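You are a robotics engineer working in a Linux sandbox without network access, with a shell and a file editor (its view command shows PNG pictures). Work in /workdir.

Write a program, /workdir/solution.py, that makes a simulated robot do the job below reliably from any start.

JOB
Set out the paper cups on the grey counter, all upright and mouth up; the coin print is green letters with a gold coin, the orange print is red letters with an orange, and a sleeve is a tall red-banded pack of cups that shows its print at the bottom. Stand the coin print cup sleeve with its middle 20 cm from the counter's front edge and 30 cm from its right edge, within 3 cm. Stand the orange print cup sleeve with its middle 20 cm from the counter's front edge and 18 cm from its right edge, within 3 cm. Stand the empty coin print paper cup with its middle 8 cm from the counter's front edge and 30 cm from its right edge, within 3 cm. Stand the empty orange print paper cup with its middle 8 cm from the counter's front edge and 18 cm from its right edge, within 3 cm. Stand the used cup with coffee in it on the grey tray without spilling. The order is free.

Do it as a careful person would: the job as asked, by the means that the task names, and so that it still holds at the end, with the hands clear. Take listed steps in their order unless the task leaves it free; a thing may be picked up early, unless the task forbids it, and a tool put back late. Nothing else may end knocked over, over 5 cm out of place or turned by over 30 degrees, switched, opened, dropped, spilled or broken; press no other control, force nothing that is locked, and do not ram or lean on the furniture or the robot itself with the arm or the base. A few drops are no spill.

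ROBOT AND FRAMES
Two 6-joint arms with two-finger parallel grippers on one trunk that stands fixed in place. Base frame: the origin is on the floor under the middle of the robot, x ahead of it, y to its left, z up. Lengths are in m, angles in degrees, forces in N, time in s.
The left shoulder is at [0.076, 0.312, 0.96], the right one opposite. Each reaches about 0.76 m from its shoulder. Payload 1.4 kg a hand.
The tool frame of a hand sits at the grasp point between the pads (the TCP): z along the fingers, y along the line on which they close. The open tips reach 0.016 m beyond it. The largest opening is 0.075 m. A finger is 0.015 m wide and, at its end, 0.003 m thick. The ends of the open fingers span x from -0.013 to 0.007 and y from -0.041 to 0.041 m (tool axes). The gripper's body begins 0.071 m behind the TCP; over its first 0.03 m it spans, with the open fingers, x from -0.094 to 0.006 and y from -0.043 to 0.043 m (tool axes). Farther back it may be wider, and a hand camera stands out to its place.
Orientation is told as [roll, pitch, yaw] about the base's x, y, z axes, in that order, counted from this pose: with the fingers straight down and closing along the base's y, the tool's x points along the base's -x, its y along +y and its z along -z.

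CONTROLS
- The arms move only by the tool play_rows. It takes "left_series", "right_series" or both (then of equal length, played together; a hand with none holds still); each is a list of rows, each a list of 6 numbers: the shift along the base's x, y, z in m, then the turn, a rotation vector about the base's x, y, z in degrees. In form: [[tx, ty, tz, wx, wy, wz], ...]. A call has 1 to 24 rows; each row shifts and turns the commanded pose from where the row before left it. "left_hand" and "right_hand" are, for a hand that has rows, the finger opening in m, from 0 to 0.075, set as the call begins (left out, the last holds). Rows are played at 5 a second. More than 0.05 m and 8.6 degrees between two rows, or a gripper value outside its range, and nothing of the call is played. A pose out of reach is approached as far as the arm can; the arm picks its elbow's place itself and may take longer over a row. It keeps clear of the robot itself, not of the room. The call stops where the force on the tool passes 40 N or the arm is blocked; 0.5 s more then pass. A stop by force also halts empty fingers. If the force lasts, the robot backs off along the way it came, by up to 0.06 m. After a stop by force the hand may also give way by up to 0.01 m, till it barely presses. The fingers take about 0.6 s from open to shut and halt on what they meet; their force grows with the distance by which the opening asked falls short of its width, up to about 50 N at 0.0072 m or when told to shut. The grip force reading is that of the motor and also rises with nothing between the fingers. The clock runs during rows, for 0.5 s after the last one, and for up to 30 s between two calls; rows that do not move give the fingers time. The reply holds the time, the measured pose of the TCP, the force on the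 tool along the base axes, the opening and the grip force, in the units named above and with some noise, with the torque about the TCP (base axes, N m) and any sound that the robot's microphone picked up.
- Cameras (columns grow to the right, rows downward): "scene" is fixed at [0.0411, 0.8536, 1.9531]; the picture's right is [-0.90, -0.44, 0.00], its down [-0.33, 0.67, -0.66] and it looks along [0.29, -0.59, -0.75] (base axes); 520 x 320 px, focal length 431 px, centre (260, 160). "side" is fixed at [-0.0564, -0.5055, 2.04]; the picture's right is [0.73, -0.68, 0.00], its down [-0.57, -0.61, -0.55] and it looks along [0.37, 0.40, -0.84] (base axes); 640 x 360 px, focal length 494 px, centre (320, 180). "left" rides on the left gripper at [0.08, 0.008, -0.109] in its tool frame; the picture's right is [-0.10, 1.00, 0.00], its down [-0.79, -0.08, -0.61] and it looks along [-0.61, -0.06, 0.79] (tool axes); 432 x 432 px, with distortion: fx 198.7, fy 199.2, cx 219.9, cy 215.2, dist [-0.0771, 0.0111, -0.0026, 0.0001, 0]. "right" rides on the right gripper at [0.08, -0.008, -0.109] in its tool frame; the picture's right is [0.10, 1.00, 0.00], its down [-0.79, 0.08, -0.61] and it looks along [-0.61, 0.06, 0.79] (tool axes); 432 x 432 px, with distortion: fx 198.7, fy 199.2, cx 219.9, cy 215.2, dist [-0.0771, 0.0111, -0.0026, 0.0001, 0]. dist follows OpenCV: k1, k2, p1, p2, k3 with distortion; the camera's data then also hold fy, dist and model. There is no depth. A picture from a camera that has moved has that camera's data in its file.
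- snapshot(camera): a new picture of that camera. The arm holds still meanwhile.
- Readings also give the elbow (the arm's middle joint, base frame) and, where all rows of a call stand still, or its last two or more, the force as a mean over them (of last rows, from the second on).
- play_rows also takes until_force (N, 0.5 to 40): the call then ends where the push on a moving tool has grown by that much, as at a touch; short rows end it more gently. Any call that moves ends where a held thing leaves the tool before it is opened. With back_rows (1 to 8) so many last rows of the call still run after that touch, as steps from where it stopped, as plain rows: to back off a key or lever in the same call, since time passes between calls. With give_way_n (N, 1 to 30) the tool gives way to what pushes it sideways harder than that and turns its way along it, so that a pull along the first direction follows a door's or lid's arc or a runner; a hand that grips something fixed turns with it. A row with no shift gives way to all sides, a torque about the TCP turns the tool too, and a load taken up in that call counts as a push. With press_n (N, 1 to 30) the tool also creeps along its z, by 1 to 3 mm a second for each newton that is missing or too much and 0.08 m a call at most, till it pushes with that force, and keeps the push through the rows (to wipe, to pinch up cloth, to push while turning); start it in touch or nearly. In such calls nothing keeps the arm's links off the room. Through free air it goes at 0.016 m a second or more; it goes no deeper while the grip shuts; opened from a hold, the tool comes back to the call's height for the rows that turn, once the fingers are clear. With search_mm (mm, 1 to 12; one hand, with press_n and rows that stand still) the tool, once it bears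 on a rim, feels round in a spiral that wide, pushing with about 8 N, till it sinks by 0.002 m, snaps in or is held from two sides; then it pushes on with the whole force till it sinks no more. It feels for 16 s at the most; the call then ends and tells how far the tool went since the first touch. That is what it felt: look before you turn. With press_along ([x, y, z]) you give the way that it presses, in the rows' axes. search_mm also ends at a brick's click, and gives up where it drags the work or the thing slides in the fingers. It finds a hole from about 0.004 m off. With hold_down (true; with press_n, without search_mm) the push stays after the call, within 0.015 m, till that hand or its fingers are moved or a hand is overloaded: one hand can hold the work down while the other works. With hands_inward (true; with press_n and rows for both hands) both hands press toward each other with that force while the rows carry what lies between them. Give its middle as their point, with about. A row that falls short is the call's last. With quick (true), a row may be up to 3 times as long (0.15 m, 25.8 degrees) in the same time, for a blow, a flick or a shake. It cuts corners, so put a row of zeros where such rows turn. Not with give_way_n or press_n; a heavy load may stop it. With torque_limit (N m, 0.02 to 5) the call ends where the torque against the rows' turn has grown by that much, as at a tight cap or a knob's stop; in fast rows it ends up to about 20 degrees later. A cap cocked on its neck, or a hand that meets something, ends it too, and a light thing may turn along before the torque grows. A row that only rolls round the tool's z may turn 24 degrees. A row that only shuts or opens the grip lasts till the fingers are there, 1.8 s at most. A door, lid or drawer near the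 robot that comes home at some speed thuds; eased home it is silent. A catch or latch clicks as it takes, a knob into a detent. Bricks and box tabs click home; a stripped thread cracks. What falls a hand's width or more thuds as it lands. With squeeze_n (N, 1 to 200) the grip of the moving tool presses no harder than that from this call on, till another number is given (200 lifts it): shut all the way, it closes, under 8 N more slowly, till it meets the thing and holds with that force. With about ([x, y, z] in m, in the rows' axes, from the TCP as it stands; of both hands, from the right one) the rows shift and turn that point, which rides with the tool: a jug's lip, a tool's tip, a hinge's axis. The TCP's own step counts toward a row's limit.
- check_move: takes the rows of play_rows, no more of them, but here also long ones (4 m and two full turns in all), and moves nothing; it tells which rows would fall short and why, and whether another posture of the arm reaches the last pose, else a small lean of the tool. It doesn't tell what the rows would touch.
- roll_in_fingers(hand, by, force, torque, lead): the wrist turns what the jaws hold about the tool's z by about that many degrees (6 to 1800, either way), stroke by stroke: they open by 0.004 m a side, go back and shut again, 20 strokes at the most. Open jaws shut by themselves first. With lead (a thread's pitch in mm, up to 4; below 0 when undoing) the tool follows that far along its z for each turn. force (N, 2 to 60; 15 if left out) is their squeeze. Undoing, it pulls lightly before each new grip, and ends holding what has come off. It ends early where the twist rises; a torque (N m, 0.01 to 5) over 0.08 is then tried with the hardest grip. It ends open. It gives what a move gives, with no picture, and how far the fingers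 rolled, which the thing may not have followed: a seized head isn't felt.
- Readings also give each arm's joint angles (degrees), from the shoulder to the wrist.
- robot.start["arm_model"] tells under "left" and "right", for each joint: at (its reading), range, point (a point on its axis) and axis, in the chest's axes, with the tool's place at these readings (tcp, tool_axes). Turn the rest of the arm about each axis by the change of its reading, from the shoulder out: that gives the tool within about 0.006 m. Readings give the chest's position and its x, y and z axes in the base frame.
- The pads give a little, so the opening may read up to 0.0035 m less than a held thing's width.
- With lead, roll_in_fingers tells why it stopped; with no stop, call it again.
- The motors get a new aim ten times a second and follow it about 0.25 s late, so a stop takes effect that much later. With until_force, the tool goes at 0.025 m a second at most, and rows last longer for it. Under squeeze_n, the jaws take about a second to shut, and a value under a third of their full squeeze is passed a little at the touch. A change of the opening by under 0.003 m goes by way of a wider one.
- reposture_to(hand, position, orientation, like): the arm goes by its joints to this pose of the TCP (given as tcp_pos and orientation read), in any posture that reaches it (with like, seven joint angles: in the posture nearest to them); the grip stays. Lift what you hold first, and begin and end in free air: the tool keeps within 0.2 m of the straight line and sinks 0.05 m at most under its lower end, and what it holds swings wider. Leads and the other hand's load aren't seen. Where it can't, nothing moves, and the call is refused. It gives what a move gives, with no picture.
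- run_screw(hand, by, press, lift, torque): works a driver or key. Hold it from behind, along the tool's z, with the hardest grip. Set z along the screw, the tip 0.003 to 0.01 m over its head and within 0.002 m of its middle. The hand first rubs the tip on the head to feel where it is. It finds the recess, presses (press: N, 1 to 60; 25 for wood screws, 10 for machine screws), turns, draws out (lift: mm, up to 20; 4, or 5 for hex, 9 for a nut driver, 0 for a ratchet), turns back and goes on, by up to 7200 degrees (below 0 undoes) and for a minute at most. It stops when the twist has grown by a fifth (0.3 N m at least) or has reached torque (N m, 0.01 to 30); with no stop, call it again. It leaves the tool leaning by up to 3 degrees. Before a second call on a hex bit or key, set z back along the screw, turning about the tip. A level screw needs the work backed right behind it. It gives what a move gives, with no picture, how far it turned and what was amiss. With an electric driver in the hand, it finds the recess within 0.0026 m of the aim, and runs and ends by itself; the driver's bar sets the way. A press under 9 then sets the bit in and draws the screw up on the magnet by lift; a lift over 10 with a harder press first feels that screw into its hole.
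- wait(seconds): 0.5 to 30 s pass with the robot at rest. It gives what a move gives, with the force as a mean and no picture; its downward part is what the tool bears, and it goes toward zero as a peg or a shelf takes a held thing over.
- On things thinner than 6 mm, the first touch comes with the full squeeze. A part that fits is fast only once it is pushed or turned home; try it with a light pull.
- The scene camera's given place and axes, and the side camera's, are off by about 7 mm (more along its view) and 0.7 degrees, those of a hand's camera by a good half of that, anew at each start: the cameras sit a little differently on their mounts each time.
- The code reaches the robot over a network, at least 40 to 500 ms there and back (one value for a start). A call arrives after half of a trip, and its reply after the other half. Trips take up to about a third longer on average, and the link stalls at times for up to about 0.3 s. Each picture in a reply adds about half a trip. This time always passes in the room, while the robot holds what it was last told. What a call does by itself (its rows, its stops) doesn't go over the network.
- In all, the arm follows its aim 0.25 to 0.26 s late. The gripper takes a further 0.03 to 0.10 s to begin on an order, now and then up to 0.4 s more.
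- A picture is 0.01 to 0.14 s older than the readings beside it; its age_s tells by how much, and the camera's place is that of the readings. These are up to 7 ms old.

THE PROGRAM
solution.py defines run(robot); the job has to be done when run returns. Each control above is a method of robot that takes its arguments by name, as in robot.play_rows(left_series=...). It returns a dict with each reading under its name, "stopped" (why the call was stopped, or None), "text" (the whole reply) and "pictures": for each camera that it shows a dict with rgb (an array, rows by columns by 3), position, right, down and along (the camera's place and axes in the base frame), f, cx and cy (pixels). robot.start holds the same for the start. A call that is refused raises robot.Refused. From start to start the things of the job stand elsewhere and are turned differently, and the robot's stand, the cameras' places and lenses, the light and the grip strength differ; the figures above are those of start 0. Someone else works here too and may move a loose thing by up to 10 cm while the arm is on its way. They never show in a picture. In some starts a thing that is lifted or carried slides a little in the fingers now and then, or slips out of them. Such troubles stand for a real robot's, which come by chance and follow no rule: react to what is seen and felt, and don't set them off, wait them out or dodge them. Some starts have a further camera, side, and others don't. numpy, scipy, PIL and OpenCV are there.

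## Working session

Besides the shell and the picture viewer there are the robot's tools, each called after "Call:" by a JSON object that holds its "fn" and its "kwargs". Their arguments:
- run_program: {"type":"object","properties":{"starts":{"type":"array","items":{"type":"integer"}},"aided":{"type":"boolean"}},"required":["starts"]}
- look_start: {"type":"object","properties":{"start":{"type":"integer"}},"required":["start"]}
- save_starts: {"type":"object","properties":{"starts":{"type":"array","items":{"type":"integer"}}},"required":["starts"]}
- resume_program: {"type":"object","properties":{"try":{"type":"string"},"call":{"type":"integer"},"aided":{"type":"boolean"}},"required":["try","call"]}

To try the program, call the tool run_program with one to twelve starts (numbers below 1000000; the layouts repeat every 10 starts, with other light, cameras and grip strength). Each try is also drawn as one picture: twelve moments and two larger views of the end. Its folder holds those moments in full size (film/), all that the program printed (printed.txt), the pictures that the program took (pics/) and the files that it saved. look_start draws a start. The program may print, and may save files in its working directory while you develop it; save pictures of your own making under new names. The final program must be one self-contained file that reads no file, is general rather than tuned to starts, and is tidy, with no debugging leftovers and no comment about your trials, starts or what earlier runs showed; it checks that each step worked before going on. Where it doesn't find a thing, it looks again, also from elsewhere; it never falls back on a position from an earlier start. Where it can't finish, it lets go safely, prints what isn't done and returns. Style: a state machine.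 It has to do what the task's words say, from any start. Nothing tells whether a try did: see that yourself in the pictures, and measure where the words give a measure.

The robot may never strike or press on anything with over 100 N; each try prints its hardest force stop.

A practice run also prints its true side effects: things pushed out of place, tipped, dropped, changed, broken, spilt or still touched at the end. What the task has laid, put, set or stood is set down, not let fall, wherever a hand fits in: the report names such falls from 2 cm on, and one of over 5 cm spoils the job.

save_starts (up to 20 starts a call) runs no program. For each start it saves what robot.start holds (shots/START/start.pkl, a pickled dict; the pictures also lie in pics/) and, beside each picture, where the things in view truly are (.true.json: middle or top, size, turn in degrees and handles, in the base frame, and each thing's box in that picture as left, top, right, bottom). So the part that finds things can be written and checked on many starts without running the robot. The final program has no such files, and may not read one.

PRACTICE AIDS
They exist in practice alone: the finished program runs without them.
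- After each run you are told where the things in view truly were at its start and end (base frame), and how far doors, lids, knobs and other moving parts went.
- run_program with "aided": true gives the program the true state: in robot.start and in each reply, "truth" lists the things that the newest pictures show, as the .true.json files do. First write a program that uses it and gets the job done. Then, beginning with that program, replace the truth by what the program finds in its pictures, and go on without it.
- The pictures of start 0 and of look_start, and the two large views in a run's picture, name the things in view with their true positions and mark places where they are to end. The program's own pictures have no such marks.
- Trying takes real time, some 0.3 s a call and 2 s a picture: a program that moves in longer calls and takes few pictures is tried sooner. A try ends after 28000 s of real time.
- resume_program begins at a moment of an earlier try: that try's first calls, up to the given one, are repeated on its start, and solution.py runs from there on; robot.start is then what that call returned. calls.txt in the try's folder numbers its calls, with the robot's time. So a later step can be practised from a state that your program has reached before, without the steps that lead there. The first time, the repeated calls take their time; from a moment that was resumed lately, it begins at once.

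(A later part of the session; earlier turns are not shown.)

```bash
cd /workdir; ls dev; wc -l dev/p*.py; cat dev/b.sh; cat dev/p0_head.py dev/p1_kin.py
```

```text
b.sh
base.py
brief.sh
bx.sh
calls.py
dry.py
e1.py
e2.py
good_012.py
kin.py
lib.py
mont.py
p0_head.py
p1_kin.py
p2_view.py
p3_world.py
p3b_find.py
p4_plan.py
p5_arms.py
p6_job.py
rec.py
replay.py
show.py
t_plan.py
t_survey0.py
v1.py
vis0.py
x1.py
x2.py
x3.py
xlib.py
   33 dev/p0_head.py
   85 dev/p1_kin.py
  225 dev/p2_view.py
  390 dev/p3_world.py
  167 dev/p3b_find.py
  245 dev/p4_plan.py
   80 dev/p5_arms.py
  242 dev/p6_job.py
 1467 total
#!/bin/bash
# b.sh [final]  -> builds solution.py (with the dev recorder unless 'final')
cd /workdir/dev && cat p0_head.py p1_kin.py p2_view.py p3_world.py p3b_find.py p4_plan.py p5_arms.py p6_job.py > ../solution.py
[ "$1" = final ] || cat rec.py >> ../solution.py
python3 -m py_compile ../solution.py && wc -l ../solution.py
"""Sets out two cup sleeves and two paper cups on a counter and stands the used cup on the tray."""
import itertools
from dataclasses import dataclass, field
from enum import Enum
from functools import lru_cache

import cv2
import numpy as np
from scipy import ndimage
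from scipy.spatial.transform import Rotation

COUNTER_Z = 0.9
UP = np.array([0.0, 0.0, 1.0])


def turn(vector):
    """Rotation matrix of a rotation vector in radians."""
    return Rotation.from_rotvec(vector).as_matrix()


def turn_of(matrix):
    """Rotation vector, in radians, of a rotation matrix."""
    return Rotation.from_matrix(matrix).as_rotvec()


def unit(v):
    return v / (np.linalg.norm(v, axis=-1, keepdims=True) + 1e-12)


def ramp(x, low, high):
    """0 at low, 1 at high, straight in between."""
    return np.clip((x - low) / (high - low), 0.0, 1.0)


# ---------------------------------------------------------------- arm geometry

UPPER_ARM, FOREARM, FOREARM_BEND, WRIST_LINK = 0.264, 0.2522, np.radians(13.76), 0.074
SHOULDER_OFFSET = 0.02
WRIST_TO_TCP = np.array([0.044, 0.0, 0.1663])
JOINT_LIMITS = np.radians([[-140, 140], [-85, 115], [26, 172], [-85, 85], [-85, 85], [-115, 115]])
LEVEL_TOOL = np.array([[0.0, 0.0, 1.0], [0.0, 1.0, 0.0], [-1.0, 0.0, 0.0]])
DOWN_TOOL = np.diag([-1.0, 1.0, -1.0])
FINGER_BALLS = np.array([   # x, y, z and radius in the tool frame, with the fingers open
    [0.001, 0.039, 0.011, 0.006], [0.001, 0.041, -0.012, 0.007], [0.0, 0.046, -0.035, 0.008], [-0.002, 0.05, -0.057, 0.011],
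    [-0.022, 0.041, -0.008, 0.006], [-0.048, 0.045, -0.035, 0.008], [-0.083, 0.05, -0.057, 0.012], [-0.044, 0.05, -0.057, 0.012],
    [-0.076, 0.026, -0.088, 0.02], [-0.012, 0.026, -0.088, 0.02]])
HAND_BALLS = np.vstack([FINGER_BALLS, FINGER_BALLS * (1, -1, 1, 1),
                        [[-0.044, 0, -0.115, 0.04], [0.03, 0, -0.12, 0.014], [0.056, 0, -0.12, 0.012], [0.082, 0, -0.122, 0.02]]])
LINK_SHARES = np.linspace(0, 1, 6)[:, None]


def about(axis, angle):
    """Rotation matrices about base axis 0, 1 or 2, for any array of angles."""
    i, j = (axis + 1) % 3, (axis + 2) % 3
    m = np.zeros(np.shape(angle) + (3, 3))
    m[..., axis, axis] = 1
    m[..., i, i] = m[..., j, j] = np.cos(angle)
    m[..., j, i] = np.sin(angle)
    m[..., i, j] = -m[..., j, i]
    return m


def pointing(heading, dip):
    """Tool axes with the fingers aimed at this heading, this far below level, closing sideways."""
    return about(2, heading) @ about(1, dip) @ LEVEL_TOOL


def arm_points(shoulder, q):
    """Shoulder, elbow, forearm's end and wrist centre of an arm at joint angles q."""
    upper = q[..., 1]
    fore = upper + q[..., 2] - FOREARM_BEND
    link = upper + q[..., 2] + q[..., 3]
    angles = np.stack([np.full_like(upper, np.pi / 2), upper, fore, link], -1)
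    lengths = np.array([SHOULDER_OFFSET, UPPER_ARM, FOREARM, WRIST_LINK])
    out, up = np.cumsum(lengths * np.sin(angles), -1), np.cumsum(lengths * np.cos(angles), -1)
    return shoulder + np.stack([out * np.cos(q[..., :1]), out * np.sin(q[..., :1]), up], -1)


def forward(shoulder, q):
    """TCP and tool axes at joint angles q."""
    dip = q[..., 1] + q[..., 2] + q[..., 3] - np.pi / 2
    axes = about(2, q[..., 0]) @ about(1, dip) @ about(2, q[..., 4]) @ LEVEL_TOOL @ about(2, q[..., 5])
    return arm_points(shoulder, q)[..., 3, :] + axes @ WRIST_TO_TCP, axes


def inverse(shoulder, tcp, axes):
    """Joint angles for a tool pose; a pose too far away gives a stretched arm."""
    wrist = tcp - axes @ WRIST_TO_TCP - shoulder
    swing = np.arctan2(wrist[..., 1], wrist[..., 0])
    local = about(2, -swing) @ axes
    dip = np.arctan2(-local[..., 2, 2], local[..., 0, 2])
    across = np.sin(dip)[..., None] * local[..., 0, :] + np.cos(dip)[..., None] * local[..., 2, :]
    out = np.hypot(wrist[..., 0], wrist[..., 1]) - SHOULDER_OFFSET - WRIST_LINK * np.cos(dip)
    up = wrist[..., 2] + WRIST_LINK * np.sin(dip)
    bend = np.arccos(np.clip((out ** 2 + up ** 2 - UPPER_ARM ** 2 - FOREARM ** 2) / (2 * UPPER_ARM * FOREARM), -1, 1))
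    lean = np.arctan2(out, up) - np.arctan2(FOREARM * np.sin(bend), UPPER_ARM + FOREARM * np.cos(bend))
    elbow = bend + FOREARM_BEND
    return np.stack([swing, lean, elbow, dip - lean - elbow + np.pi / 2, np.arcsin(np.clip(local[..., 1, 2], -1, 1)),
                     np.arctan2(across[..., 1], -across[..., 0])], -1)


def joint_room(q):
    """Angle left to the nearest joint limit; below zero where the pose is out of reach."""
    return np.minimum(q - JOINT_LIMITS[:, 0], JOINT_LIMITS[:, 1] - q).min(-1)


def robot_balls(shoulder, q):
    """Centres and radii of balls that stand for an arm and its hand; the upper arm's come first."""
    points, (tcp, axes) = arm_points(shoulder, q), forward(shoulder, q)
    links = [points[..., k, None, :] * (1 - LINK_SHARES) + points[..., k + 1, None, :] * LINK_SHARES for k in (0, 1)]
    hand = tcp[..., None, :] + np.einsum("...ij,nj->...ni", axes, HAND_BALLS[:, :3])
    return np.concatenate([*links, points[..., 3:, :], hand], -2), np.concatenate([[0.045] * 13, HAND_BALLS[:, 3]])


def read_pose(reply, side):
    axes = Rotation.from_euler("xyz", reply[side + "_orientation"], degrees=True).as_matrix() @ DOWN_TOOL
    return np.array(reply[side + "_tcp_pos"], float), axes
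```

```bash
cd /workdir; cat dev/p2_view.py
```

```text
# ---------------------------------------------------------------- things and their outlines

FOOT_RADIUS, TAPER, RIM_RADIUS, RIM_BEAD = 0.0256, 0.112, 0.0365, 0.0015
CUP_HEIGHT, SLEEVE_HEIGHT = 0.079, 0.206
BAND_RADIUS, BAND_SPAN = 0.0372, (0.585, 0.835)   # the span is in shares of the sleeve's height
ANY_EDGE, DARK_INSIDE, BRIGHT_INSIDE, RED_INSIDE = range(4)
FINGER_EDGES = (   # start, end, number of points and outward direction, in the tool frame
    ((0.006, 0.0378, 0.016), (-0.003, 0.0380, 0.016), 4, (0, -1, 0)),
    ((-0.008, 0.0377, 0.013), (-0.034, 0.0389, -0.0155), 12, (0, -1, 0)),
    ((0.007, 0.0397, 0.013), (0.007, 0.0432, -0.007), 12, (0, 1, 0)),
)


def wall_radius(height):
    return FOOT_RADIUS + TAPER * height


def level_direction(angle):
    return np.stack([np.cos(angle), np.sin(angle), np.zeros_like(angle)], -1)


def stretch(start, end, count, outward, sort=ANY_EDGE):
    """A straight piece of outline: points, tangents, outward directions and the sort of edge."""
    return (np.linspace(start, end, count), np.tile(unit(np.subtract(end, start)), (count, 1)),
            np.tile(outward, (count, 1)), np.full(count, sort))


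def join(pieces):
    return [np.concatenate(part) for part in zip(*pieces)]


def outline(eye, foot, height):
    """What an eye sees of the outline of an upright cup or sleeve, and of a sleeve's band."""
    to_eye = eye - foot
    distance, facing = max(np.hypot(*to_eye[:2]), 0.045), np.arctan2(to_eye[1], to_eye[0])
    pieces = []

    def flanks(low, high, radius, taper, count, sort=ANY_EDGE):
        half = np.arccos(np.clip((radius + taper * to_eye[2]) / distance, -1, 1))
        for out in level_direction(facing + np.array([-half, half])):
            ends = [foot + z * UP + (radius + taper * z) * out for z in (low, high)]
            pieces.append(stretch(*ends, count, out, sort))
        return half

    def arc(z, radius, angles, outward, sort=ANY_EDGE):
        out = level_direction(facing + angles)
        pieces.append((foot + z * UP + radius * out, np.cross(UP, out), np.tile(outward, (len(out), 1)),
                       np.full(len(out), sort)))

    half = flanks(0.006, 0.068, FOOT_RADIUS, TAPER, 14)
    arc(0, FOOT_RADIUS, np.linspace(-0.85, 0.85, 14) * half, -UP)
    half = np.arccos(RIM_RADIUS / distance)
    if height > 2 * CUP_HEIGHT:
        low, high = np.multiply(BAND_SPAN, height)
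        flanks(CUP_HEIGHT + 0.006, low - 0.004, RIM_RADIUS - 0.0003, 0, 7)
        flanks(low + 0.003, high - 0.003, BAND_RADIUS, 0, 10, RED_INSIDE)
        flanks(high + 0.004, height - 0.004, RIM_RADIUS - 0.0003, 0, 5)
        arc(low, BAND_RADIUS, np.linspace(-0.8, 0.8, 8) * half, -UP, RED_INSIDE)
        arc(high, BAND_RADIUS, np.linspace(-0.8, 0.8, 8) * half, UP, RED_INSIDE)
    span = np.linspace(-1, 1, 20)
    out = level_direction(facing + (np.pi + span * 1.1 * (np.pi - half) if to_eye[2] > height else span * half))
    bead = foot + (height - RIM_BEAD) * UP + (RIM_RADIUS - RIM_BEAD) * out
    outward = unit(np.cross(np.cross(UP, out), bead - eye))
    outward *= np.sign((outward * (bead - foot - (height - 0.01) * UP)).sum(-1, keepdims=True))
    pieces.append((bead + RIM_BEAD * outward, np.cross(UP, out), outward, np.full(len(out), ANY_EDGE)))
    return join(pieces)


def finger_outline():
    """Edges of the open fingers near their tips, in the tool frame."""
    pieces = []
    for sign in (-1, 1):
        mirror = np.array([1, sign, 1])
        for start, end, count, outward in FINGER_EDGES:
            pieces.append(stretch(start * mirror, end * mirror, count, outward * mirror, DARK_INSIDE))
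    return join(pieces)


def crosses(eye, points, foot, height, radius):
    """Whether the line of sight to each point runs through an upright cylinder: (anywhere, before the point)."""
    ray, to_axis = points - eye, foot[:2] - eye[:2]
    length = (ray[..., :2] ** 2).sum(-1) + 1e-9
    nearest = ray[..., :2] @ to_axis / length
    inside = radius ** 2 - to_axis @ to_axis + nearest ** 2 * length
    half = np.sqrt(np.maximum(inside, 0) / length)
    enter, leave = (eye[2] - foot[2] + (nearest + s * half) * ray[..., 2] for s in (-1, 1))
    hit = (inside > 0) & (nearest > 0) & (np.minimum(enter, leave) < height + 0.002) & (np.maximum(enter, leave) > 0)
    return hit, hit & (nearest < 1)


# ---------------------------------------------------------------- pictures

def read(image, uv):
    """Values of an image at pixel places of any shape."""
    flat = np.ascontiguousarray(uv, np.float32).reshape(-1, 2)
    padded = np.resize(flat, (-(-len(flat) // 512), 512, 2))
    values = cv2.remap(image, padded, None, cv2.INTER_LINEAR, borderMode=cv2.BORDER_REPLICATE)
    return values.reshape((-1,) + image.shape[2:])[:len(flat)].reshape(uv.shape[:-1] + image.shape[2:])


class View:
    """One picture with its lens, its pose and the colour maps that the searches read."""

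    def __init__(self, name, picture):
        self.name = name
        self.rgb = cv2.GaussianBlur(np.asarray(picture["rgb"], np.float32), (0, 0), 0.7)
        self.size = np.array(self.rgb.shape[1::-1])
        self.focal = np.array([picture["f"], picture.get("fy", picture["f"])], float)
        self.centre = np.array([picture["cx"], picture["cy"]], float)
        self.dist = np.array(picture.get("dist", np.zeros(5)), float)
        axes = np.array([picture["right"], picture["down"], picture["along"]], float).T
        self.given = np.array(picture["position"], float), Rotation.from_matrix(axes).as_matrix()
        self.eye, self.axes = self.given
        self.pivot = self.eye           # the point about which errors of the pose turn
        self.stray = np.zeros(6)        # shift and turn that belong to this picture alone
        self.joints = self.tool = None  # for a hand's camera: joint readings and true tool pose
        self.support = {}               # per outline: the share in sight and the trust in its edges
        self.blocked = np.zeros(self.rgb.shape[:2], np.float32)
        light = self.rgb.mean(2)
        channels = np.dstack([light, 0.7 * (self.rgb[..., 2] - self.rgb[..., 0]), 0.4 * (self.rgb[..., 0] - self.rgb[..., 1])])
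        level = 8 * (cv2.GaussianBlur(light, (0, 0), 4)[..., None] + 8)
        self.slope = [cv2.Sobel(channels, -1, 1, 0) / level, cv2.Sobel(channels, -1, 0, 1) / level]

    def project(self, points):
        local = (points - self.eye) @ self.axes
        depth = np.maximum(local[..., 2], 0.01)
        x, y = np.clip(local[..., 0] / depth, -5, 5), np.clip(local[..., 1] / depth, -5, 5)
        k1, k2, p1, p2, k3 = self.dist
        r = x * x + y * y
        gain = 1 + r * (k1 + r * (k2 + r * k3))
        uv = np.stack([x * gain + 2 * p1 * x * y + p2 * (r + 2 * x * x),
                       y * gain + p1 * (r + 2 * y * y) + 2 * p2 * x * y], -1)
        return np.where(local[..., 2:] > 0.01, uv * self.focal + self.centre, -1000.0)

    def shows(self, uv):
        """Whether these places lie in the picture and are not covered by the robot."""
        return np.all((uv >= 3) & (uv <= self.size - 4), -1) & (read(self.blocked, uv) < 0.5)

    def block(self, centres, radii):
        """Marks what these balls cover."""
        local = (centres - self.eye) @ self.axes
        for uv, (x, y, z), radius in zip(self.project(centres), local, radii):
            if z > 0.03 and np.hypot(x, y) < 2 * z:
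                cv2.circle(self.blocked, tuple(uv.round().astype(int).tolist()), int(self.focal[0] * (radius + 0.025) / z), 1.0, -1)

    def block_own_hand(self):
        """Marks the dark shape that reaches in from the picture's lower edge."""
        light = self.rgb.max(2)
        dark = (light < 0.55 * np.percentile(light[:self.size[1] // 2], 75)).astype(np.uint8)
        dark[:int(0.4 * self.size[1])] = 0
        dark[int(0.75 * self.size[1]):, int(0.3 * self.size[0]):int(0.7 * self.size[0])] = 1
        labels = cv2.connectedComponents(dark)[1]
        hand = (labels == labels[-1, self.size[0] // 2]).astype(np.float32)
        self.blocked = np.maximum(self.blocked, cv2.dilate(hand, np.ones((7, 7))))

    def read_colours(self, counter):
        """Maps of what each pixel looks like, judged against the counter's colour."""
        colour = (self.rgb + 3) / (counter + 3)
        red, green, blue = np.moveaxis(np.log(colour), -1, 0)
        self.light = colour.mean(2).astype(np.float32)
        cool = cv2.GaussianBlur(blue - red, (0, 0), 0.8)
        lit = ramp(colour.max(2), 0.3, 0.45).astype(np.float32)
        paper = ramp(cool, 0.02, 0.04) * ramp(cool, 0.35, 0.25)
        ink = ramp(np.maximum(red, green) - np.minimum(green, blue), 0.055, 0.1)
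        cup = cv2.morphologyEx((np.maximum(paper, ink) * lit).astype(np.float32), cv2.MORPH_CLOSE, np.ones((3, 3)))
        self.cup = (2 * cup - 1) * lit
        self.band = (2 * ramp(red - green, 0.4, 0.7) - 1).astype(np.float32)
        self.grey = (ramp(np.abs(cool - 0.01), 0.08, 0.05) * lit).astype(np.float32)
        self.inks = np.dstack([ramp(green - red, 0.08, 0.2) * ramp(green - blue, 0.0, 0.1) * lit,
                               ramp(red - green, 0.12, 0.3) * lit]).astype(np.float32)

    def normals(self, points, tangents, outward):
        """Pixel places of outline points and the outward normals of the outline there."""
        uv = self.project(points)
        normal = unit(self.project(points + 1e-4 * tangents) - uv)[..., ::-1] * (1, -1)
        side = ((self.project(points + 1e-4 * outward) - uv) * normal).sum(-1, keepdims=True)
        return uv, np.where(side < 0, -normal, normal)

    def edge_strength(self, uv, normal, sort):
        """Contrast across the normals at these places, and the part of it that a clean edge would have."""
        du, dv = (read(slope, uv) for slope in self.slope)
        across = du * normal[..., :1] + dv * normal[..., 1:]
        along = np.linalg.norm(du * normal[..., 1:] - dv * normal[..., :1], axis=-1)
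        strength = np.choose(sort, [np.linalg.norm(across, axis=-1), across[..., 0], -across[..., 0], -across[..., 2]])
        clean = np.maximum(strength - along, 0) ** 2
        return strength, clean / (clean + 0.012 ** 2)

    def find_edges(self, uv, normal, sort, spread):
        """Offset along each normal to the edge within about `spread` pixels, and the trust in it."""
        reach = np.ceil(2.5 * spread) + 1
        steps = np.arange(-reach, reach + 0.1, 0.5)
        strength, clean = self.edge_strength(uv[:, None] + steps[:, None] * normal[:, None], normal[:, None], sort[:, None])
        before, here, after = strength[:, :-2], strength[:, 1:-1], strength[:, 2:]
        peak = (here > before) & (here >= after)
        offset = steps[1:-1] + peak * 0.25 * (before - after) / np.minimum(before - 2 * here + after, -1e-9)
        weight = peak * clean[:, 1:-1] * np.exp(-0.5 * (offset / spread) ** 2)
        total = weight.sum(1)
        return (weight * offset).sum(1) / (total + 1e-9), total / (total + 0.15)

    def pull(self, points, normal):
        """Pixels by which each point's image moves along its normal per metre along x, y and z."""
        moved = self.project(points[:, None] + 1e-4 * np.eye(3)) - self.project(points)[:, None]
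        return (moved * normal[:, None]).sum(-1) / 1e-4


def calibrate_mount(view, tool):
    """Shift of a hand's camera, in the tool frame, that puts the open fingers where the picture shows them."""
    tcp, axes = tool
    points, tangents, outward, sort = finger_outline()
    points, tangents, outward = tcp + points @ axes.T, tangents @ axes.T, outward @ axes.T
    _, normal = view.normals(points, tangents, outward)
    steps = np.arange(-0.012, 0.0121, 0.001)
    shifts = np.array(list(itertools.product(steps, steps, steps[::3]))) @ view.axes.T
    uv = view.project(points - shifts[:, None])
    light = np.log(view.rgb.mean(2) + 8)
    contrast = np.tanh(3 * (read(light, uv + 2 * normal) - read(light, uv - 2 * normal))).mean(1)
    shift = shifts[np.argmax(contrast - 3 * np.linalg.norm(shifts, axis=1))]
    for spread in (2, 2, 1.5, 1, 1):
        offset, trust = view.find_edges(view.project(points - shift), normal, sort, spread)
        slope = -view.pull(points - shift, normal)
        weighed = slope.T * trust
        shift = shift + np.linalg.solve(weighed @ slope + np.eye(3) / 0.004 ** 2, weighed @ offset - shift / 0.004 ** 2)
    return axes.T @ shift
```

```bash
cd /workdir; cat dev/p3_world.py
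```

```text
# ---------------------------------------------------------------- the world as the pictures show it

SIDES = ("left", "right")
TRAY_HALF, TRAY_RIM, TRAY_FLOOR = np.array([0.215, 0.16]), 0.022, 0.004
WORK_AREA = ((0.24, 0.90), (-0.55, 0.62))
HAND_STRAY = np.array([0.0022] * 3 + [np.radians(0.4)] * 3)
FIXED_STRAY = np.array([0.0007] * 3 + [np.radians(0.03)] * 3)
COARSE, FINE = (4, 3, 2.5, 2, 1.5, 1.5, 1, 1), (2, 1.5, 1.5, 1, 1)


def grid(xs, ys, step):
    return np.stack(np.meshgrid(np.arange(xs[0], xs[1] + 1e-6, step), np.arange(ys[0], ys[1] + 1e-6, step)), -1).reshape(-1, 2)


def patch(middle, radius, step):
    return middle + grid((-radius, radius), (-radius, radius), step)


def at_height(xy, z):
    return np.concatenate([xy, np.broadcast_to(z, np.shape(xy)[:-1])[..., None]], -1)


def flat_turn(angle):
    return about(2, angle)[..., :2, :2]


def rectangle_room(xy, half):
    over = np.abs(xy) - half
    return -np.linalg.norm(np.maximum(over, 0), axis=-1) - np.minimum(over.max(-1), 0)


class Belief:
    """Named groups of numbers with a joint covariance; a fit moves `value`, `accept` makes it the new prior."""

    def __init__(self):
        self.index = {}
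        self.mean = self.value = np.zeros(0)
        self.cov = self.fitted = np.zeros((0, 0))

    def __getitem__(self, key):
        return self.value[self.index[key]]

    def reset(self, key, value, spread):
        if key not in self.index:
            self.index[key] = slice(len(self.mean), len(self.mean) + len(value))
            self.mean, self.value = np.append(self.mean, value), np.append(self.value, value)
            self.cov = np.pad(self.cov, (0, len(value)))
        own = self.index[key]
        self.mean[own] = self.value[own] = value
        self.cov[own], self.cov[:, own] = 0, 0
        self.cov[own, own] = spread if np.ndim(spread) == 2 else np.diag(np.square(spread))
        self.fitted = self.cov.copy()

    def loosen(self, key, spread):
        self.cov[self.index[key], self.index[key]] += np.diag(np.square(spread))

    def accept(self):
        self.mean, self.cov = self.value.copy(), self.fitted.copy()


@dataclass
class Match:
    xy: np.ndarray
    quality: float
    sight: float


@dataclass(eq=False)
class Thing:
    """A cup or a sleeve; its place and height are kept in the belief."""
    sleeve: bool
    role: str = ""
    floor: float = COUNTER_Z
    held: bool = False
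    inks: np.ndarray = field(default_factory=lambda: np.zeros(2))   # green and red print seen
    coffee: float = 0.0


class World:
    """Cups, sleeves, counter and tray, together with the errors of the arms' readings and of the cameras."""

    def __init__(self, start):
        self.belief = Belief()
        self.things = []
        self.tray = None
        self.colour = {}
        self.shoulder, self.given_mount, self.mount = {}, {}, {}
        self.mount_shifts = {side: [] for side in SIDES}
        self.random = np.random.default_rng(0)
        for side in SIDES:
            joints = start["arm_model"][side]["point"]
            self.shoulder[side] = np.add(start["chest position"], [joints[0][0], joints[0][1], joints[1][2]])
            tcp, axes = read_pose(start, side)
            view = View(side, start["pictures"][side])
            self.given_mount[side] = axes.T @ (view.eye - tcp), axes.T @ view.axes
            self.belief.reset(side, np.zeros(9), self.arm_prior(side))
        self.fixed = sorted(name for name in start["pictures"] if name not in SIDES)
        for name in self.fixed:
            self.belief.reset(name, np.zeros(6), [0.007] * 3 + [np.radians(0.6)] * 3)

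    # --- arms: offsets of the six joints and a shift of the shoulder

    def arm_prior(self, side):
        """Joint offsets of a few degrees that leave the TCP nearly right when the fingers point down."""
        self.belief.reset(side, np.zeros(9), np.ones(9))
        cov = np.diag(np.square([*np.radians([0.7, 1.0, 1.6, 4.5, 2.2, 2.2]), 0.025, 0.012, 0.012]))
        slope = self.arm_slope(side, np.radians([0, 25, 95, 60, 0, 0]))[:3]
        return cov - cov @ slope.T @ np.linalg.inv(slope @ cov @ slope.T + 0.007 ** 2 * np.eye(3)) @ slope @ cov

    def true_pose(self, side, joints):
        """Where the tool truly is at these joint readings."""
        errors = self.belief[side]
        return forward(self.shoulder[side] + errors[6:], joints + errors[:6])

    def balls(self, side, joints):
        errors = self.belief[side]
        return robot_balls(self.shoulder[side] + errors[6:], joints + errors[:6])

    def joints_for(self, side, tcp, axes):
        """The joint readings at which the tool truly has this pose."""
        errors = self.belief[side]
        return inverse(self.shoulder[side] + errors[6:], tcp, axes) - errors[:6]

    def arm_slope(self, side, joints):
        """How the tool's shift and turn depend on the arm's errors."""
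        tcp, axes = self.true_pose(side, joints + 1e-5 * np.eye(7, 6, -1))
        change = np.hstack([tcp[1:] - tcp[0], turn_of(axes[1:] @ axes[0].T)]).T / 1e-5
        return np.hstack([change, np.eye(6, 3)])

    # --- pictures

    def view(self, name, picture, joints):
        """Prepares a picture; joints holds the readings of both arms."""
        view = View(name, picture)
        if name in SIDES:
            offset, lens = self.given_mount[name]
            axes = view.axes @ lens.T
            tcp = view.eye - axes @ offset
            view.joints = inverse(self.shoulder[name], tcp, axes)
            if len(self.mount_shifts[name]) < 3:
                self.mount_shifts[name].append(calibrate_mount(view, (tcp, axes)))
                self.mount[name] = offset + np.median(self.mount_shifts[name], 0), lens
            view.block_own_hand()
        self.place(view)
        for side in SIDES:
            if side != name:
                view.block(*self.balls(side, joints[side]))
        view.read_colours(self.counter_colour(view))
        return view

    def counter_colour(self, view):
        """The colour that this picture gives to the lit counter round the known things."""
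        places = grid(*WORK_AREA, 0.01)
        if self.standing():
            distance = np.min([np.linalg.norm(places - self.xy(thing), axis=1) for thing in self.standing()], 0)
            places = places[(distance > 0.06) & (distance < 0.16)]
        spots = at_height(places, COUNTER_Z)
        colours = read(view.rgb, view.project(spots))[self.in_sight(view, spots)]
        if len(colours) > 100 or view.name not in self.colour:
            colours = colours if len(colours) > 100 else view.rgb.reshape(-1, 3)[::37]
            light = colours.mean(1)
            self.colour[view.name] = np.median(colours[light >= np.percentile(light, 65)], 0)
        return self.colour[view.name]

    def place(self, view):
        """Puts a view at its believed pose; returns how that pose depends on the belief."""
        if view.joints is None:
            errors = self.belief[view.name] + view.stray
            view.eye = view.pivot = view.given[0] + errors[:3]
            view.axes = turn(errors[3:]) @ view.given[1]
            return np.eye(6)
        tcp, axes = self.true_pose(view.name, view.joints)
        view.tool = tcp, axes = tcp + view.stray[:3], turn(view.stray[3:]) @ axes
        offset, lens = self.mount[view.name]
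        view.eye, view.axes, view.pivot = tcp + axes @ offset, axes @ lens, tcp
        return self.arm_slope(view.name, view.joints)

    def xy(self, thing):
        return self.belief[thing][:2].copy()

    def foot(self, thing):
        return at_height(self.xy(thing), thing.floor)

    def height(self, thing):
        return self.belief[thing][2]

    def standing(self):
        return [thing for thing in self.things if not thing.held]

    def put(self, thing, xy, spread):
        """Forgets where a thing was and takes it to stand near xy."""
        known = thing in self.belief.index
        height = self.height(thing) if known else SLEEVE_HEIGHT if thing.sleeve else CUP_HEIGHT
        self.belief.reset(thing, [*xy, height], [spread, spread, (0.001 if known else 0.004) if thing.sleeve else 0.0002])
        thing.floor = self.floor_at(xy)

    def in_sight(self, view, points, but=None):
        seen = view.shows(view.project(points))
        for other in self.things:
            if other is not but:
                seen &= ~crosses(view.eye, points, self.foot(other), self.height(other), BAND_RADIUS + 0.002)[1]
        return seen

    # --- counter and tray

    def on_counter(self, place):
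        """Base x and y of a place given by its distances from the counter's front and right edges."""
        counter = self.belief["counter"]
        return counter[:2] + np.asarray(place) @ flat_turn(counter[2]).T

    def from_edges(self, xy):
        counter = self.belief["counter"]
        return (xy - counter[:2]) @ flat_turn(counter[2])

    def tray_room(self, xy):
        """Distance inward from the tray's outer edge; below zero outside it."""
        return rectangle_room((xy - self.tray[:2]) @ flat_turn(self.tray[2]), TRAY_HALF)

    def floor_at(self, xy):
        return COUNTER_Z + TRAY_FLOOR * (self.tray is not None and self.tray_room(xy) > 0)

    # --- fitting outlines to edges

    def outlines(self, view):
        """For each thing and the counter: its outline and how the points move with its numbers."""
        for thing in self.standing():
            pieces = outline(view.eye, self.foot(thing), self.height(thing))
            motion = np.tile(np.eye(3), (len(pieces[0]), 1, 1))
            motion[:, 2, 2] = (pieces[0][:, 2] - thing.floor) / self.height(thing)
            yield thing, pieces, motion
        if "counter" in self.belief.index:
            spots = at_height(self.on_counter([[0, 0.01], [0, 0.42], [0.01, 0], [0.42, 0]]), COUNTER_Z)
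            pieces = join([stretch(*spots[:2], 40, (-1, 0, 0), BRIGHT_INSIDE), stretch(*spots[2:], 40, (0, -1, 0), BRIGHT_INSIDE)])
            motion = np.tile(np.eye(3), (80, 1, 1))
            motion[:, :, 2] = np.cross(UP, pieces[0] - at_height(self.belief["counter"][:2], COUNTER_Z))
            yield "counter", pieces, motion

    def fit(self, views, spreads=FINE):
        """Moves the belief until the outlines lie on the edges in these views."""
        belief, count = self.belief, len(self.belief.mean)
        prior = np.linalg.inv(belief.cov)
        for spread in spreads:
            info, drive = np.pad(prior, (0, 6 * len(views))), np.pad(prior @ (belief.mean - belief.value), (0, 6 * len(views)))
            for k, view in enumerate(views):
                own = slice(count + 6 * k, count + 6 * k + 6)
                stiffness = (FIXED_STRAY if view.joints is None else HAND_STRAY) ** -2
                info[own, own] += np.diag(stiffness)
                drive[own] -= stiffness * view.stray
                pose_slope = self.place(view)
                view.support = {}
                for key, (points, tangents, outward, sort), motion in self.outlines(view):
                    seen = self.in_sight(view, points, key)
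                    if seen.sum() < 8:
                        continue
                    points = points[seen]
                    uv, normal = view.normals(points, tangents[seen], outward[seen])
                    offset, trust = view.find_edges(uv, normal, sort[seen], spread)
                    view.support[key] = seen.mean(), trust.mean()
                    pull = view.pull(points, normal)
                    slope = np.zeros((len(points), len(drive)))
                    slope[:, own] = -np.hstack([pull, np.cross(points - view.pivot, pull)])
                    slope[:, belief.index[view.name]] = slope[:, own] @ pose_slope
                    slope[:, belief.index[key]] = np.einsum("ni,nij->nj", pull, motion[seen])
                    weighed = slope.T * trust / (1.5 * spread) ** 2
                    info += weighed @ slope
                    drive += weighed @ offset
            cov = np.linalg.inv(info)
            step = cov @ drive
            belief.value, belief.fitted = belief.value + step[:count], cov[:count, :count]
            for view, change in zip(views, step[count:].reshape(-1, 6)):
                view.stray = view.stray + change
        for view in views:
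            self.place(view)

    # --- searching by colour

    @staticmethod
    def probes(eye, feet, sleeve):
        """Points on and beside things at these places: (points, weight, whether they test the band's red)."""
        ahead = unit((feet - eye) * (1, 1, 0))[:, None]
        aside = np.cross(UP, ahead)

        def spots(offsets):
            offsets = np.array(list(offsets))
            return feet[:, None] + offsets[:, :1] * ahead + offsets[:, 1:2] * aside + offsets[:, 2:] * UP

        def hoops(heights, radius, angles):
            return spots((-radius(z) * np.cos(a), radius(z) * np.sin(a), z) for z in heights for a in np.radians(angles))

        def beside(heights, radius):
            return spots((0, s * radius(z), z) for z in heights for s in (-1, 1))

        front = (-90, -40, 0, 40, 90)
        groups = [(hoops((0.006, 0.024, 0.042, 0.06), lambda z: 0.88 * wall_radius(z), front), 0.5 if sleeve else 0.7, False),
                  (beside((0.015, 0.04, 0.065), lambda z: 1.3 * wall_radius(z)), -0.15, False)]
        if sleeve:
            groups += [(hoops((0.128, 0.146, 0.164), lambda z: 0.88 * BAND_RADIUS, front), 0.5, True),
                       (beside((0.135, 0.155), lambda z: 1.3 * BAND_RADIUS), -0.15, True)]
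        else:
            groups.append((hoops((0.074,), lambda z: 0.85 * RIM_RADIUS, range(0, 360, 45)), 0.3, False))
        return groups

    def cover(self, view, but=None):
        """Distance to the known things at each pixel; zero where their own paper or band explains the colour."""
        depth = np.full(view.blocked.shape, 9.0, np.float32)
        hoop = level_direction(np.linspace(0, 2 * np.pi, 16, endpoint=False))
        parts = []
        for thing in self.things:
            if thing is not but:
                foot, top = self.foot(thing), self.height(thing)
                parts.append((0.0, foot, (0, FOOT_RADIUS), (CUP_HEIGHT, RIM_RADIUS)))
                if thing.sleeve:
                    parts.append((np.hypot(*(foot - view.eye)[:2]), foot, (CUP_HEIGHT, BAND_RADIUS), (top, BAND_RADIUS)))
                    parts.append((0.0, foot, *((share * top, BAND_RADIUS) for share in BAND_SPAN)))
        for distance, foot, *ends in sorted(parts, key=lambda part: -part[0]):
            uv = view.project(np.vstack([foot + z * UP + (radius + 0.002) * hoop for z, radius in ends]))
            if uv.min() > -999:
                cv2.fillConvexPoly(depth, cv2.convexHull(np.clip(uv, -2000, 2000).round().astype(np.int32)), float(distance))
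        return depth

    def likeness(self, view, places, thing):
        """How much this view shows such a thing at each place (1 fully, below 0 not), and the share of it in sight."""
        feet, depth = at_height(places, thing.floor), self.cover(view, thing)
        distance = np.linalg.norm(places - view.eye[:2], axis=1)[:, None]
        score = share = 0
        for points, weight, band in self.probes(view.eye, feet, thing.sleeve):
            uv = view.project(points)
            free = view.shows(uv) & (read(depth, uv) > distance)
            value = read(view.band if band else view.cup, uv)
            score = score + weight * ((value if weight > 0 else np.maximum(value, 0)) * free).mean(1)
            share = share + max(weight, 0) * free.mean(1)
        return score, share

    def sharpness(self, view, places, thing):
        """How well such a thing's outline lies on edges at each of these close places, and the share in sight."""
        middle = places.mean(0)
        height = self.height(thing) if thing in self.things else SLEEVE_HEIGHT if thing.sleeve else CUP_HEIGHT
        points, tangents, outward, sort = outline(view.eye, at_height(middle, self.floor_at(middle)), height)
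        seen = self.in_sight(view, points, thing)
        if not seen.any():
            return np.zeros(len(places)), 0.0
        normal = view.normals(points[seen], tangents[seen], outward[seen])[1]
        uv = view.project(points[seen] + at_height(places - middle, 0.0)[:, None])
        return view.edge_strength(uv, normal, sort[seen])[1].mean(1), seen.mean()

    def match(self, views, thing, xy, radius=0.012):
        """The best place for the thing close to xy, how good it looks there, and in how many views' worth."""
        places = patch(xy, radius, 0.0015)
        total, quality, sight = np.zeros(len(places)), 0.0, 0.0
        for view in views:
            edges, share = self.sharpness(view, places, thing)
            if share > 0.2:
                score = 0.4 * self.likeness(view, places, thing)[0] + 2 * (edges - 0.3) * share
                total, quality, sight = total + score, quality + score.max(), sight + share
        return Match(places[np.argmax(total)], quality / (sight + 0.15), sight)

    def search(self, views, thing, places):
        """The best match for the thing at any of these places."""
        for other in self.standing():
            if other is not thing:
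                places = places[np.linalg.norm(places - self.xy(other), axis=1) > 0.062]
        score = sum(self.likeness(view, places, thing)[0] for view in views)
        matches = []
        for _ in range(6):
            best = places[np.argmax(score)]
            matches.append(self.match(views, thing, best))
            score[np.linalg.norm(places - best, axis=1) < 0.025] = -np.inf
        return max(matches, key=lambda match: match.quality)

    def align(self, view):
        """Coarse search, within the doubt about a view's pose, for the pose that puts the things on their colours."""
        groups = [group for thing in self.standing() for group in self.probes(view.eye, self.foot(thing)[None], thing.sleeve)]
        slope, own = self.place(view), self.belief.index[view.name]
        doubt = 1.5 * slope @ self.belief.fitted[own, own] @ slope.T + np.diag(2 * (HAND_STRAY if view.name in SIDES else FIXED_STRAY) ** 2)
        cov, stiffness = doubt, np.linalg.inv(doubt)
        for blur, count in ((5, 1500), (4, 500), (3, 300), (2, 300), (1.5, 300)):
            maps = [cv2.GaussianBlur(np.maximum(image, 0), (0, 0), blur) for image in (view.cup, view.band)]
            tries = self.random.multivariate_normal(np.zeros(6), cov, count)
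            total = view.stray + tries
            score = -0.01 * np.einsum("ni,ij,nj->n", total, stiffness, total)
            for points, weight, band in groups:
                moved = (points - view.pivot - tries[:, None, :3]) @ turn(tries[:, 3:]) + view.pivot
                uv = view.project(moved)
                score += weight * (1 + band) * ((read(maps[band], uv) - 0.3) * view.shows(uv)).mean(1)
            best = tries[np.argsort(-score)[:20]]
            view.stray = view.stray + best.mean(0)
            cov = 1.5 * np.cov(best.T) + 0.003 * doubt
            self.place(view)
```

```bash
cd /workdir; cat dev/p3b_find.py
```

```text
# ---------------------------------------------------------------- finding and following things

COFFEE = "used cup"
PLAIN, CLEAR, FAINT = 0.85, 0.72, 0.4   # qualities of a match: beyond doubt, good enough, and no match
NUDGE = 0.13                            # how far from its last place a thing is looked for
PLAY = 0.003                            # a held thing's rim is this much wider than the opening reads


class Scene(World):
    """The world together with the searches that fill it and keep it up to date."""

    def discover(self, views):
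        """Searches the work area afresh for two sleeves and three cups; what shows poorly is left out."""
        self.things = []
        for sleeve in (True, True, False, False, False):
            thing = Thing(sleeve)
            match = self.search(views, thing, grid(*WORK_AREA, 0.008))
            if match.quality > CLEAR and match.sight > 0.5:
                self.things.append(thing)
                self.put(thing, match.xy, 0.03)

    def edge_line(self, views, origin, yaws, outward, span):
        """The best of the counter edges at these yaws: its distance out from the origin, its yaw and its score."""
        distances = np.arange(0.03, 0.36, 0.002)
        out = level_direction(yaws + outward)[:, None, None]
        along = np.cross(UP, out)
        points = at_height(origin, COUNTER_Z) + distances[:, None, None] * out + np.linspace(*span, 30)[:, None] * along
        total = 0
        for view in views:
            uv, normal = view.normals(points, along, out)
            inside = ramp(read(view.light, view.project(points - 0.015 * out)), 0.5, 0.75)
            score = ((view.edge_strength(uv, normal, BRIGHT_INSIDE)[1] * inside - 0.2) * self.in_sight(view, points)).mean(-1)
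            total = total + ndimage.maximum_filter1d(score, 3) + 0.2 * score
        k, i = np.unravel_index(np.argmax(total), total.shape)
        return distances[i], yaws[k], total[k, i]

    def find_counter(self, views):
        """Finds the counter's front and right edges, outward from the things; returns whether both are plain."""
        places = np.array([self.xy(thing) for thing in self.things])
        origin = places.min(0) + 0.02
        ahead, yaw, front = self.edge_line(views, origin, np.radians(np.arange(-8, 8.1, 0.5)), np.pi, (-0.33, 0.0))
        aside, _, right = self.edge_line(views, origin, yaw + np.radians([-1, 0, 1]), -np.pi / 2, (0.02 - ahead, 0.36 - ahead))
        self.belief.reset("counter", [*(origin - flat_turn(yaw) @ (ahead, aside)), yaw], [0.02, 0.02, 0.05])
        return min(front, right) > 0.5

    def find_tray(self, views):
        """Finds the tray as a dull grey rectangle on the lighter counter; returns whether it is plain."""
        step, xs, ys = 0.01, (0.2, 0.95), (-0.3, 0.95)
        places = grid(xs, ys, step)
        spots, dull, sight = np.array([at_height(places, COUNTER_Z + z) for z in (0, TRAY_RIM)]), 0.0, 0.0
        for view in views:
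            uv, seen = view.project(spots), self.in_sight(view, spots).all(0)
            dull = dull + seen * (read(view.grey, uv) * (2 * ramp(read(view.light, uv), 0.9, 0.72) - 1)).min(0)
            sight = sight + seen
        dull = dull / (sight + 0.3)
        if "counter" in self.belief.index:
            dull *= self.from_edges(places).min(1) > 0.01
        shape = np.unique(places[:, 1]).size, -1
        stencil, best = patch(np.zeros(2), 0.3, step), (-np.inf, None)
        for yaw in np.radians(np.arange(-20, 20.1, 2)):
            room = rectangle_room(stencil @ flat_turn(yaw), TRAY_HALF)
            weight = np.where(room > 0, 1 + 2 * (room < 0.04), -3.0 * (room > -0.04)).reshape(61, 61)
            score = cv2.filter2D(dull.reshape(shape), -1, weight / np.abs(weight).sum(), borderType=cv2.BORDER_CONSTANT).ravel()
            best = max(best, (score.max(), (*places[np.argmax(score)], yaw)))
        plain, tray = best[0] > 0.35, np.array(best[1])
        if plain and (self.tray is None or np.linalg.norm(tray[:2] - self.tray[:2]) > 0.025):
            self.tray = tray
        return plain

    def read_prints(self, view):
        """Adds what this view shows of each thing's inks and of dark coffee in its mouth."""
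        for thing in self.standing():
            if view.support.get(thing, (0, 0))[1] > 0.55:
                foot = self.foot(thing)
                facing = np.arctan2(*(view.eye - foot)[1::-1])
                heights = np.linspace(0.038, 0.057, 8)[:, None, None]
                wall = foot + heights * UP + wall_radius(heights) * level_direction(facing + np.linspace(-1.1, 1.1, 30))
                sharp = min(view.focal[0] / np.linalg.norm(view.eye - foot) / 600, 1.0) ** 2
                inks = read(view.inks, view.project(wall)) * self.in_sight(view, wall, thing)[..., None]
                thing.inks += sharp * inks.mean((0, 1))
                mouth = at_height(patch(foot[:2], 0.02, 0.004), thing.floor + CUP_HEIGHT)
                dark = ramp(read(view.light, view.project(mouth)), 0.4, 0.25) * self.in_sight(view, mouth, thing)
                thing.coffee = max(thing.coffee, dark.mean())

    def name_things(self):
        """Gives each thing its role, by the coffee and the green ink seen; returns whether that is beyond doubt."""
        def green(thing):
            return thing.inks[0] / (thing.inks.sum() + 0.01)

        used, *cups = sorted((thing for thing in self.things if not thing.sleeve), key=lambda thing: -thing.coffee)
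        used.role, sure = COFFEE, used.coffee > cups[0].coffee + 0.15
        for kind, pair in (("cup", cups), ("sleeve", [thing for thing in self.things if thing.sleeve])):
            orange, coin = sorted(pair, key=green)
            orange.role, coin.role = "orange " + kind, "coin " + kind
            sure &= green(coin) > 2 * green(orange) + 0.1
        return sure

    def survey(self, views):
        """Works out the whole layout from these views; returns what could not be made out, or None."""
        for count, view in enumerate(views, 1):
            if count > 1:
                self.align(view)
            self.fit(views[:count], COARSE)
        self.discover(views)
        self.fit(views, COARSE)
        if len(self.things) < 5 or sum(thing.sleeve for thing in self.things) != 2:
            return "two upright sleeves and three upright cups"
        if not self.find_counter(views):
            return "the counter's edges"
        self.fit(views, COARSE)
        self.tray = None
        if not self.find_tray(views):
            return "the tray"
        for thing in self.things:
            self.put(thing, self.xy(thing), 0.03)
        self.fit(views)
        for view in views:
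            self.read_prints(view)
        return None if self.name_things() else "the prints and the coffee"

    def shift_of(self, views, thing):
        """Checks a thing's place; where it has gone, takes on the new one. Returns how far, inf if it is lost."""
        old = self.xy(thing)
        here = self.match(views, thing, old, radius=0.003)
        if here.sight < 0.45 or here.quality > PLAIN:
            return 0.0
        there = self.search(views, thing, patch(old, NUDGE, 0.006))
        if there.sight < 0.45 or there.quality < max(CLEAR, here.quality + 0.3):
            return np.inf if here.quality < FAINT else 0.0
        self.put(thing, there.xy, 0.01)
        return np.linalg.norm(there.xy - old)

    def track(self, views):
        """Takes in new views; returns the farthest that a thing has been moved, inf if one is lost."""
        for view in views:
            if view.name in SIDES:
                self.align(view)
        self.fit(views, COARSE)
        shift = max(self.shift_of(views, thing) for thing in self.standing())
        if shift:
            self.fit(views, COARSE)
        self.belief.accept()
        return shift

    def hold(self, thing, foot):
        """Takes a thing to be in a hand, with its foot at this point."""
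        self.put(thing, foot[:2], 0.01)
        thing.floor, thing.held = foot[2], True

    def find_held(self, view, thing, opening):
        """Where the foot of the thing in this view's hand is, and how clearly its outline shows there."""
        foot, across = self.foot(thing), view.tool[1][:, 1]
        frame = np.array([np.cross(across, UP), across, UP])
        squash = max(1 - (opening + PLAY) / (2 * RIM_RADIUS), 0)   # the fingers press a cup oval
        for spans, step in ((((-15, 15), (-5, 5), (-45, 10)), 1.25), (((-2, 2),) * 3, 0.5)):
            points, tangents, outward, sort = outline(view.eye, foot, self.height(thing))
            points = points - squash * np.outer((points - foot) @ across, across)
            seen = view.shows(view.project(points))
            normal = view.normals(points[seen], tangents[seen], outward[seen])[1]
            shifts = np.array(list(itertools.product(*(np.arange(low, high + 0.1, step) for low, high in spans)))) @ frame / 1000
            uv = view.project(points[seen] + shifts[:, None])
            score = (view.edge_strength(uv, normal, sort[seen])[1] * view.shows(uv)).sum(1) / max(seen.sum(), 20)
            best = np.argmax(score - 4 * np.linalg.norm(shifts, axis=1))
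            foot = foot + shifts[best]
        return foot, score[best]
```

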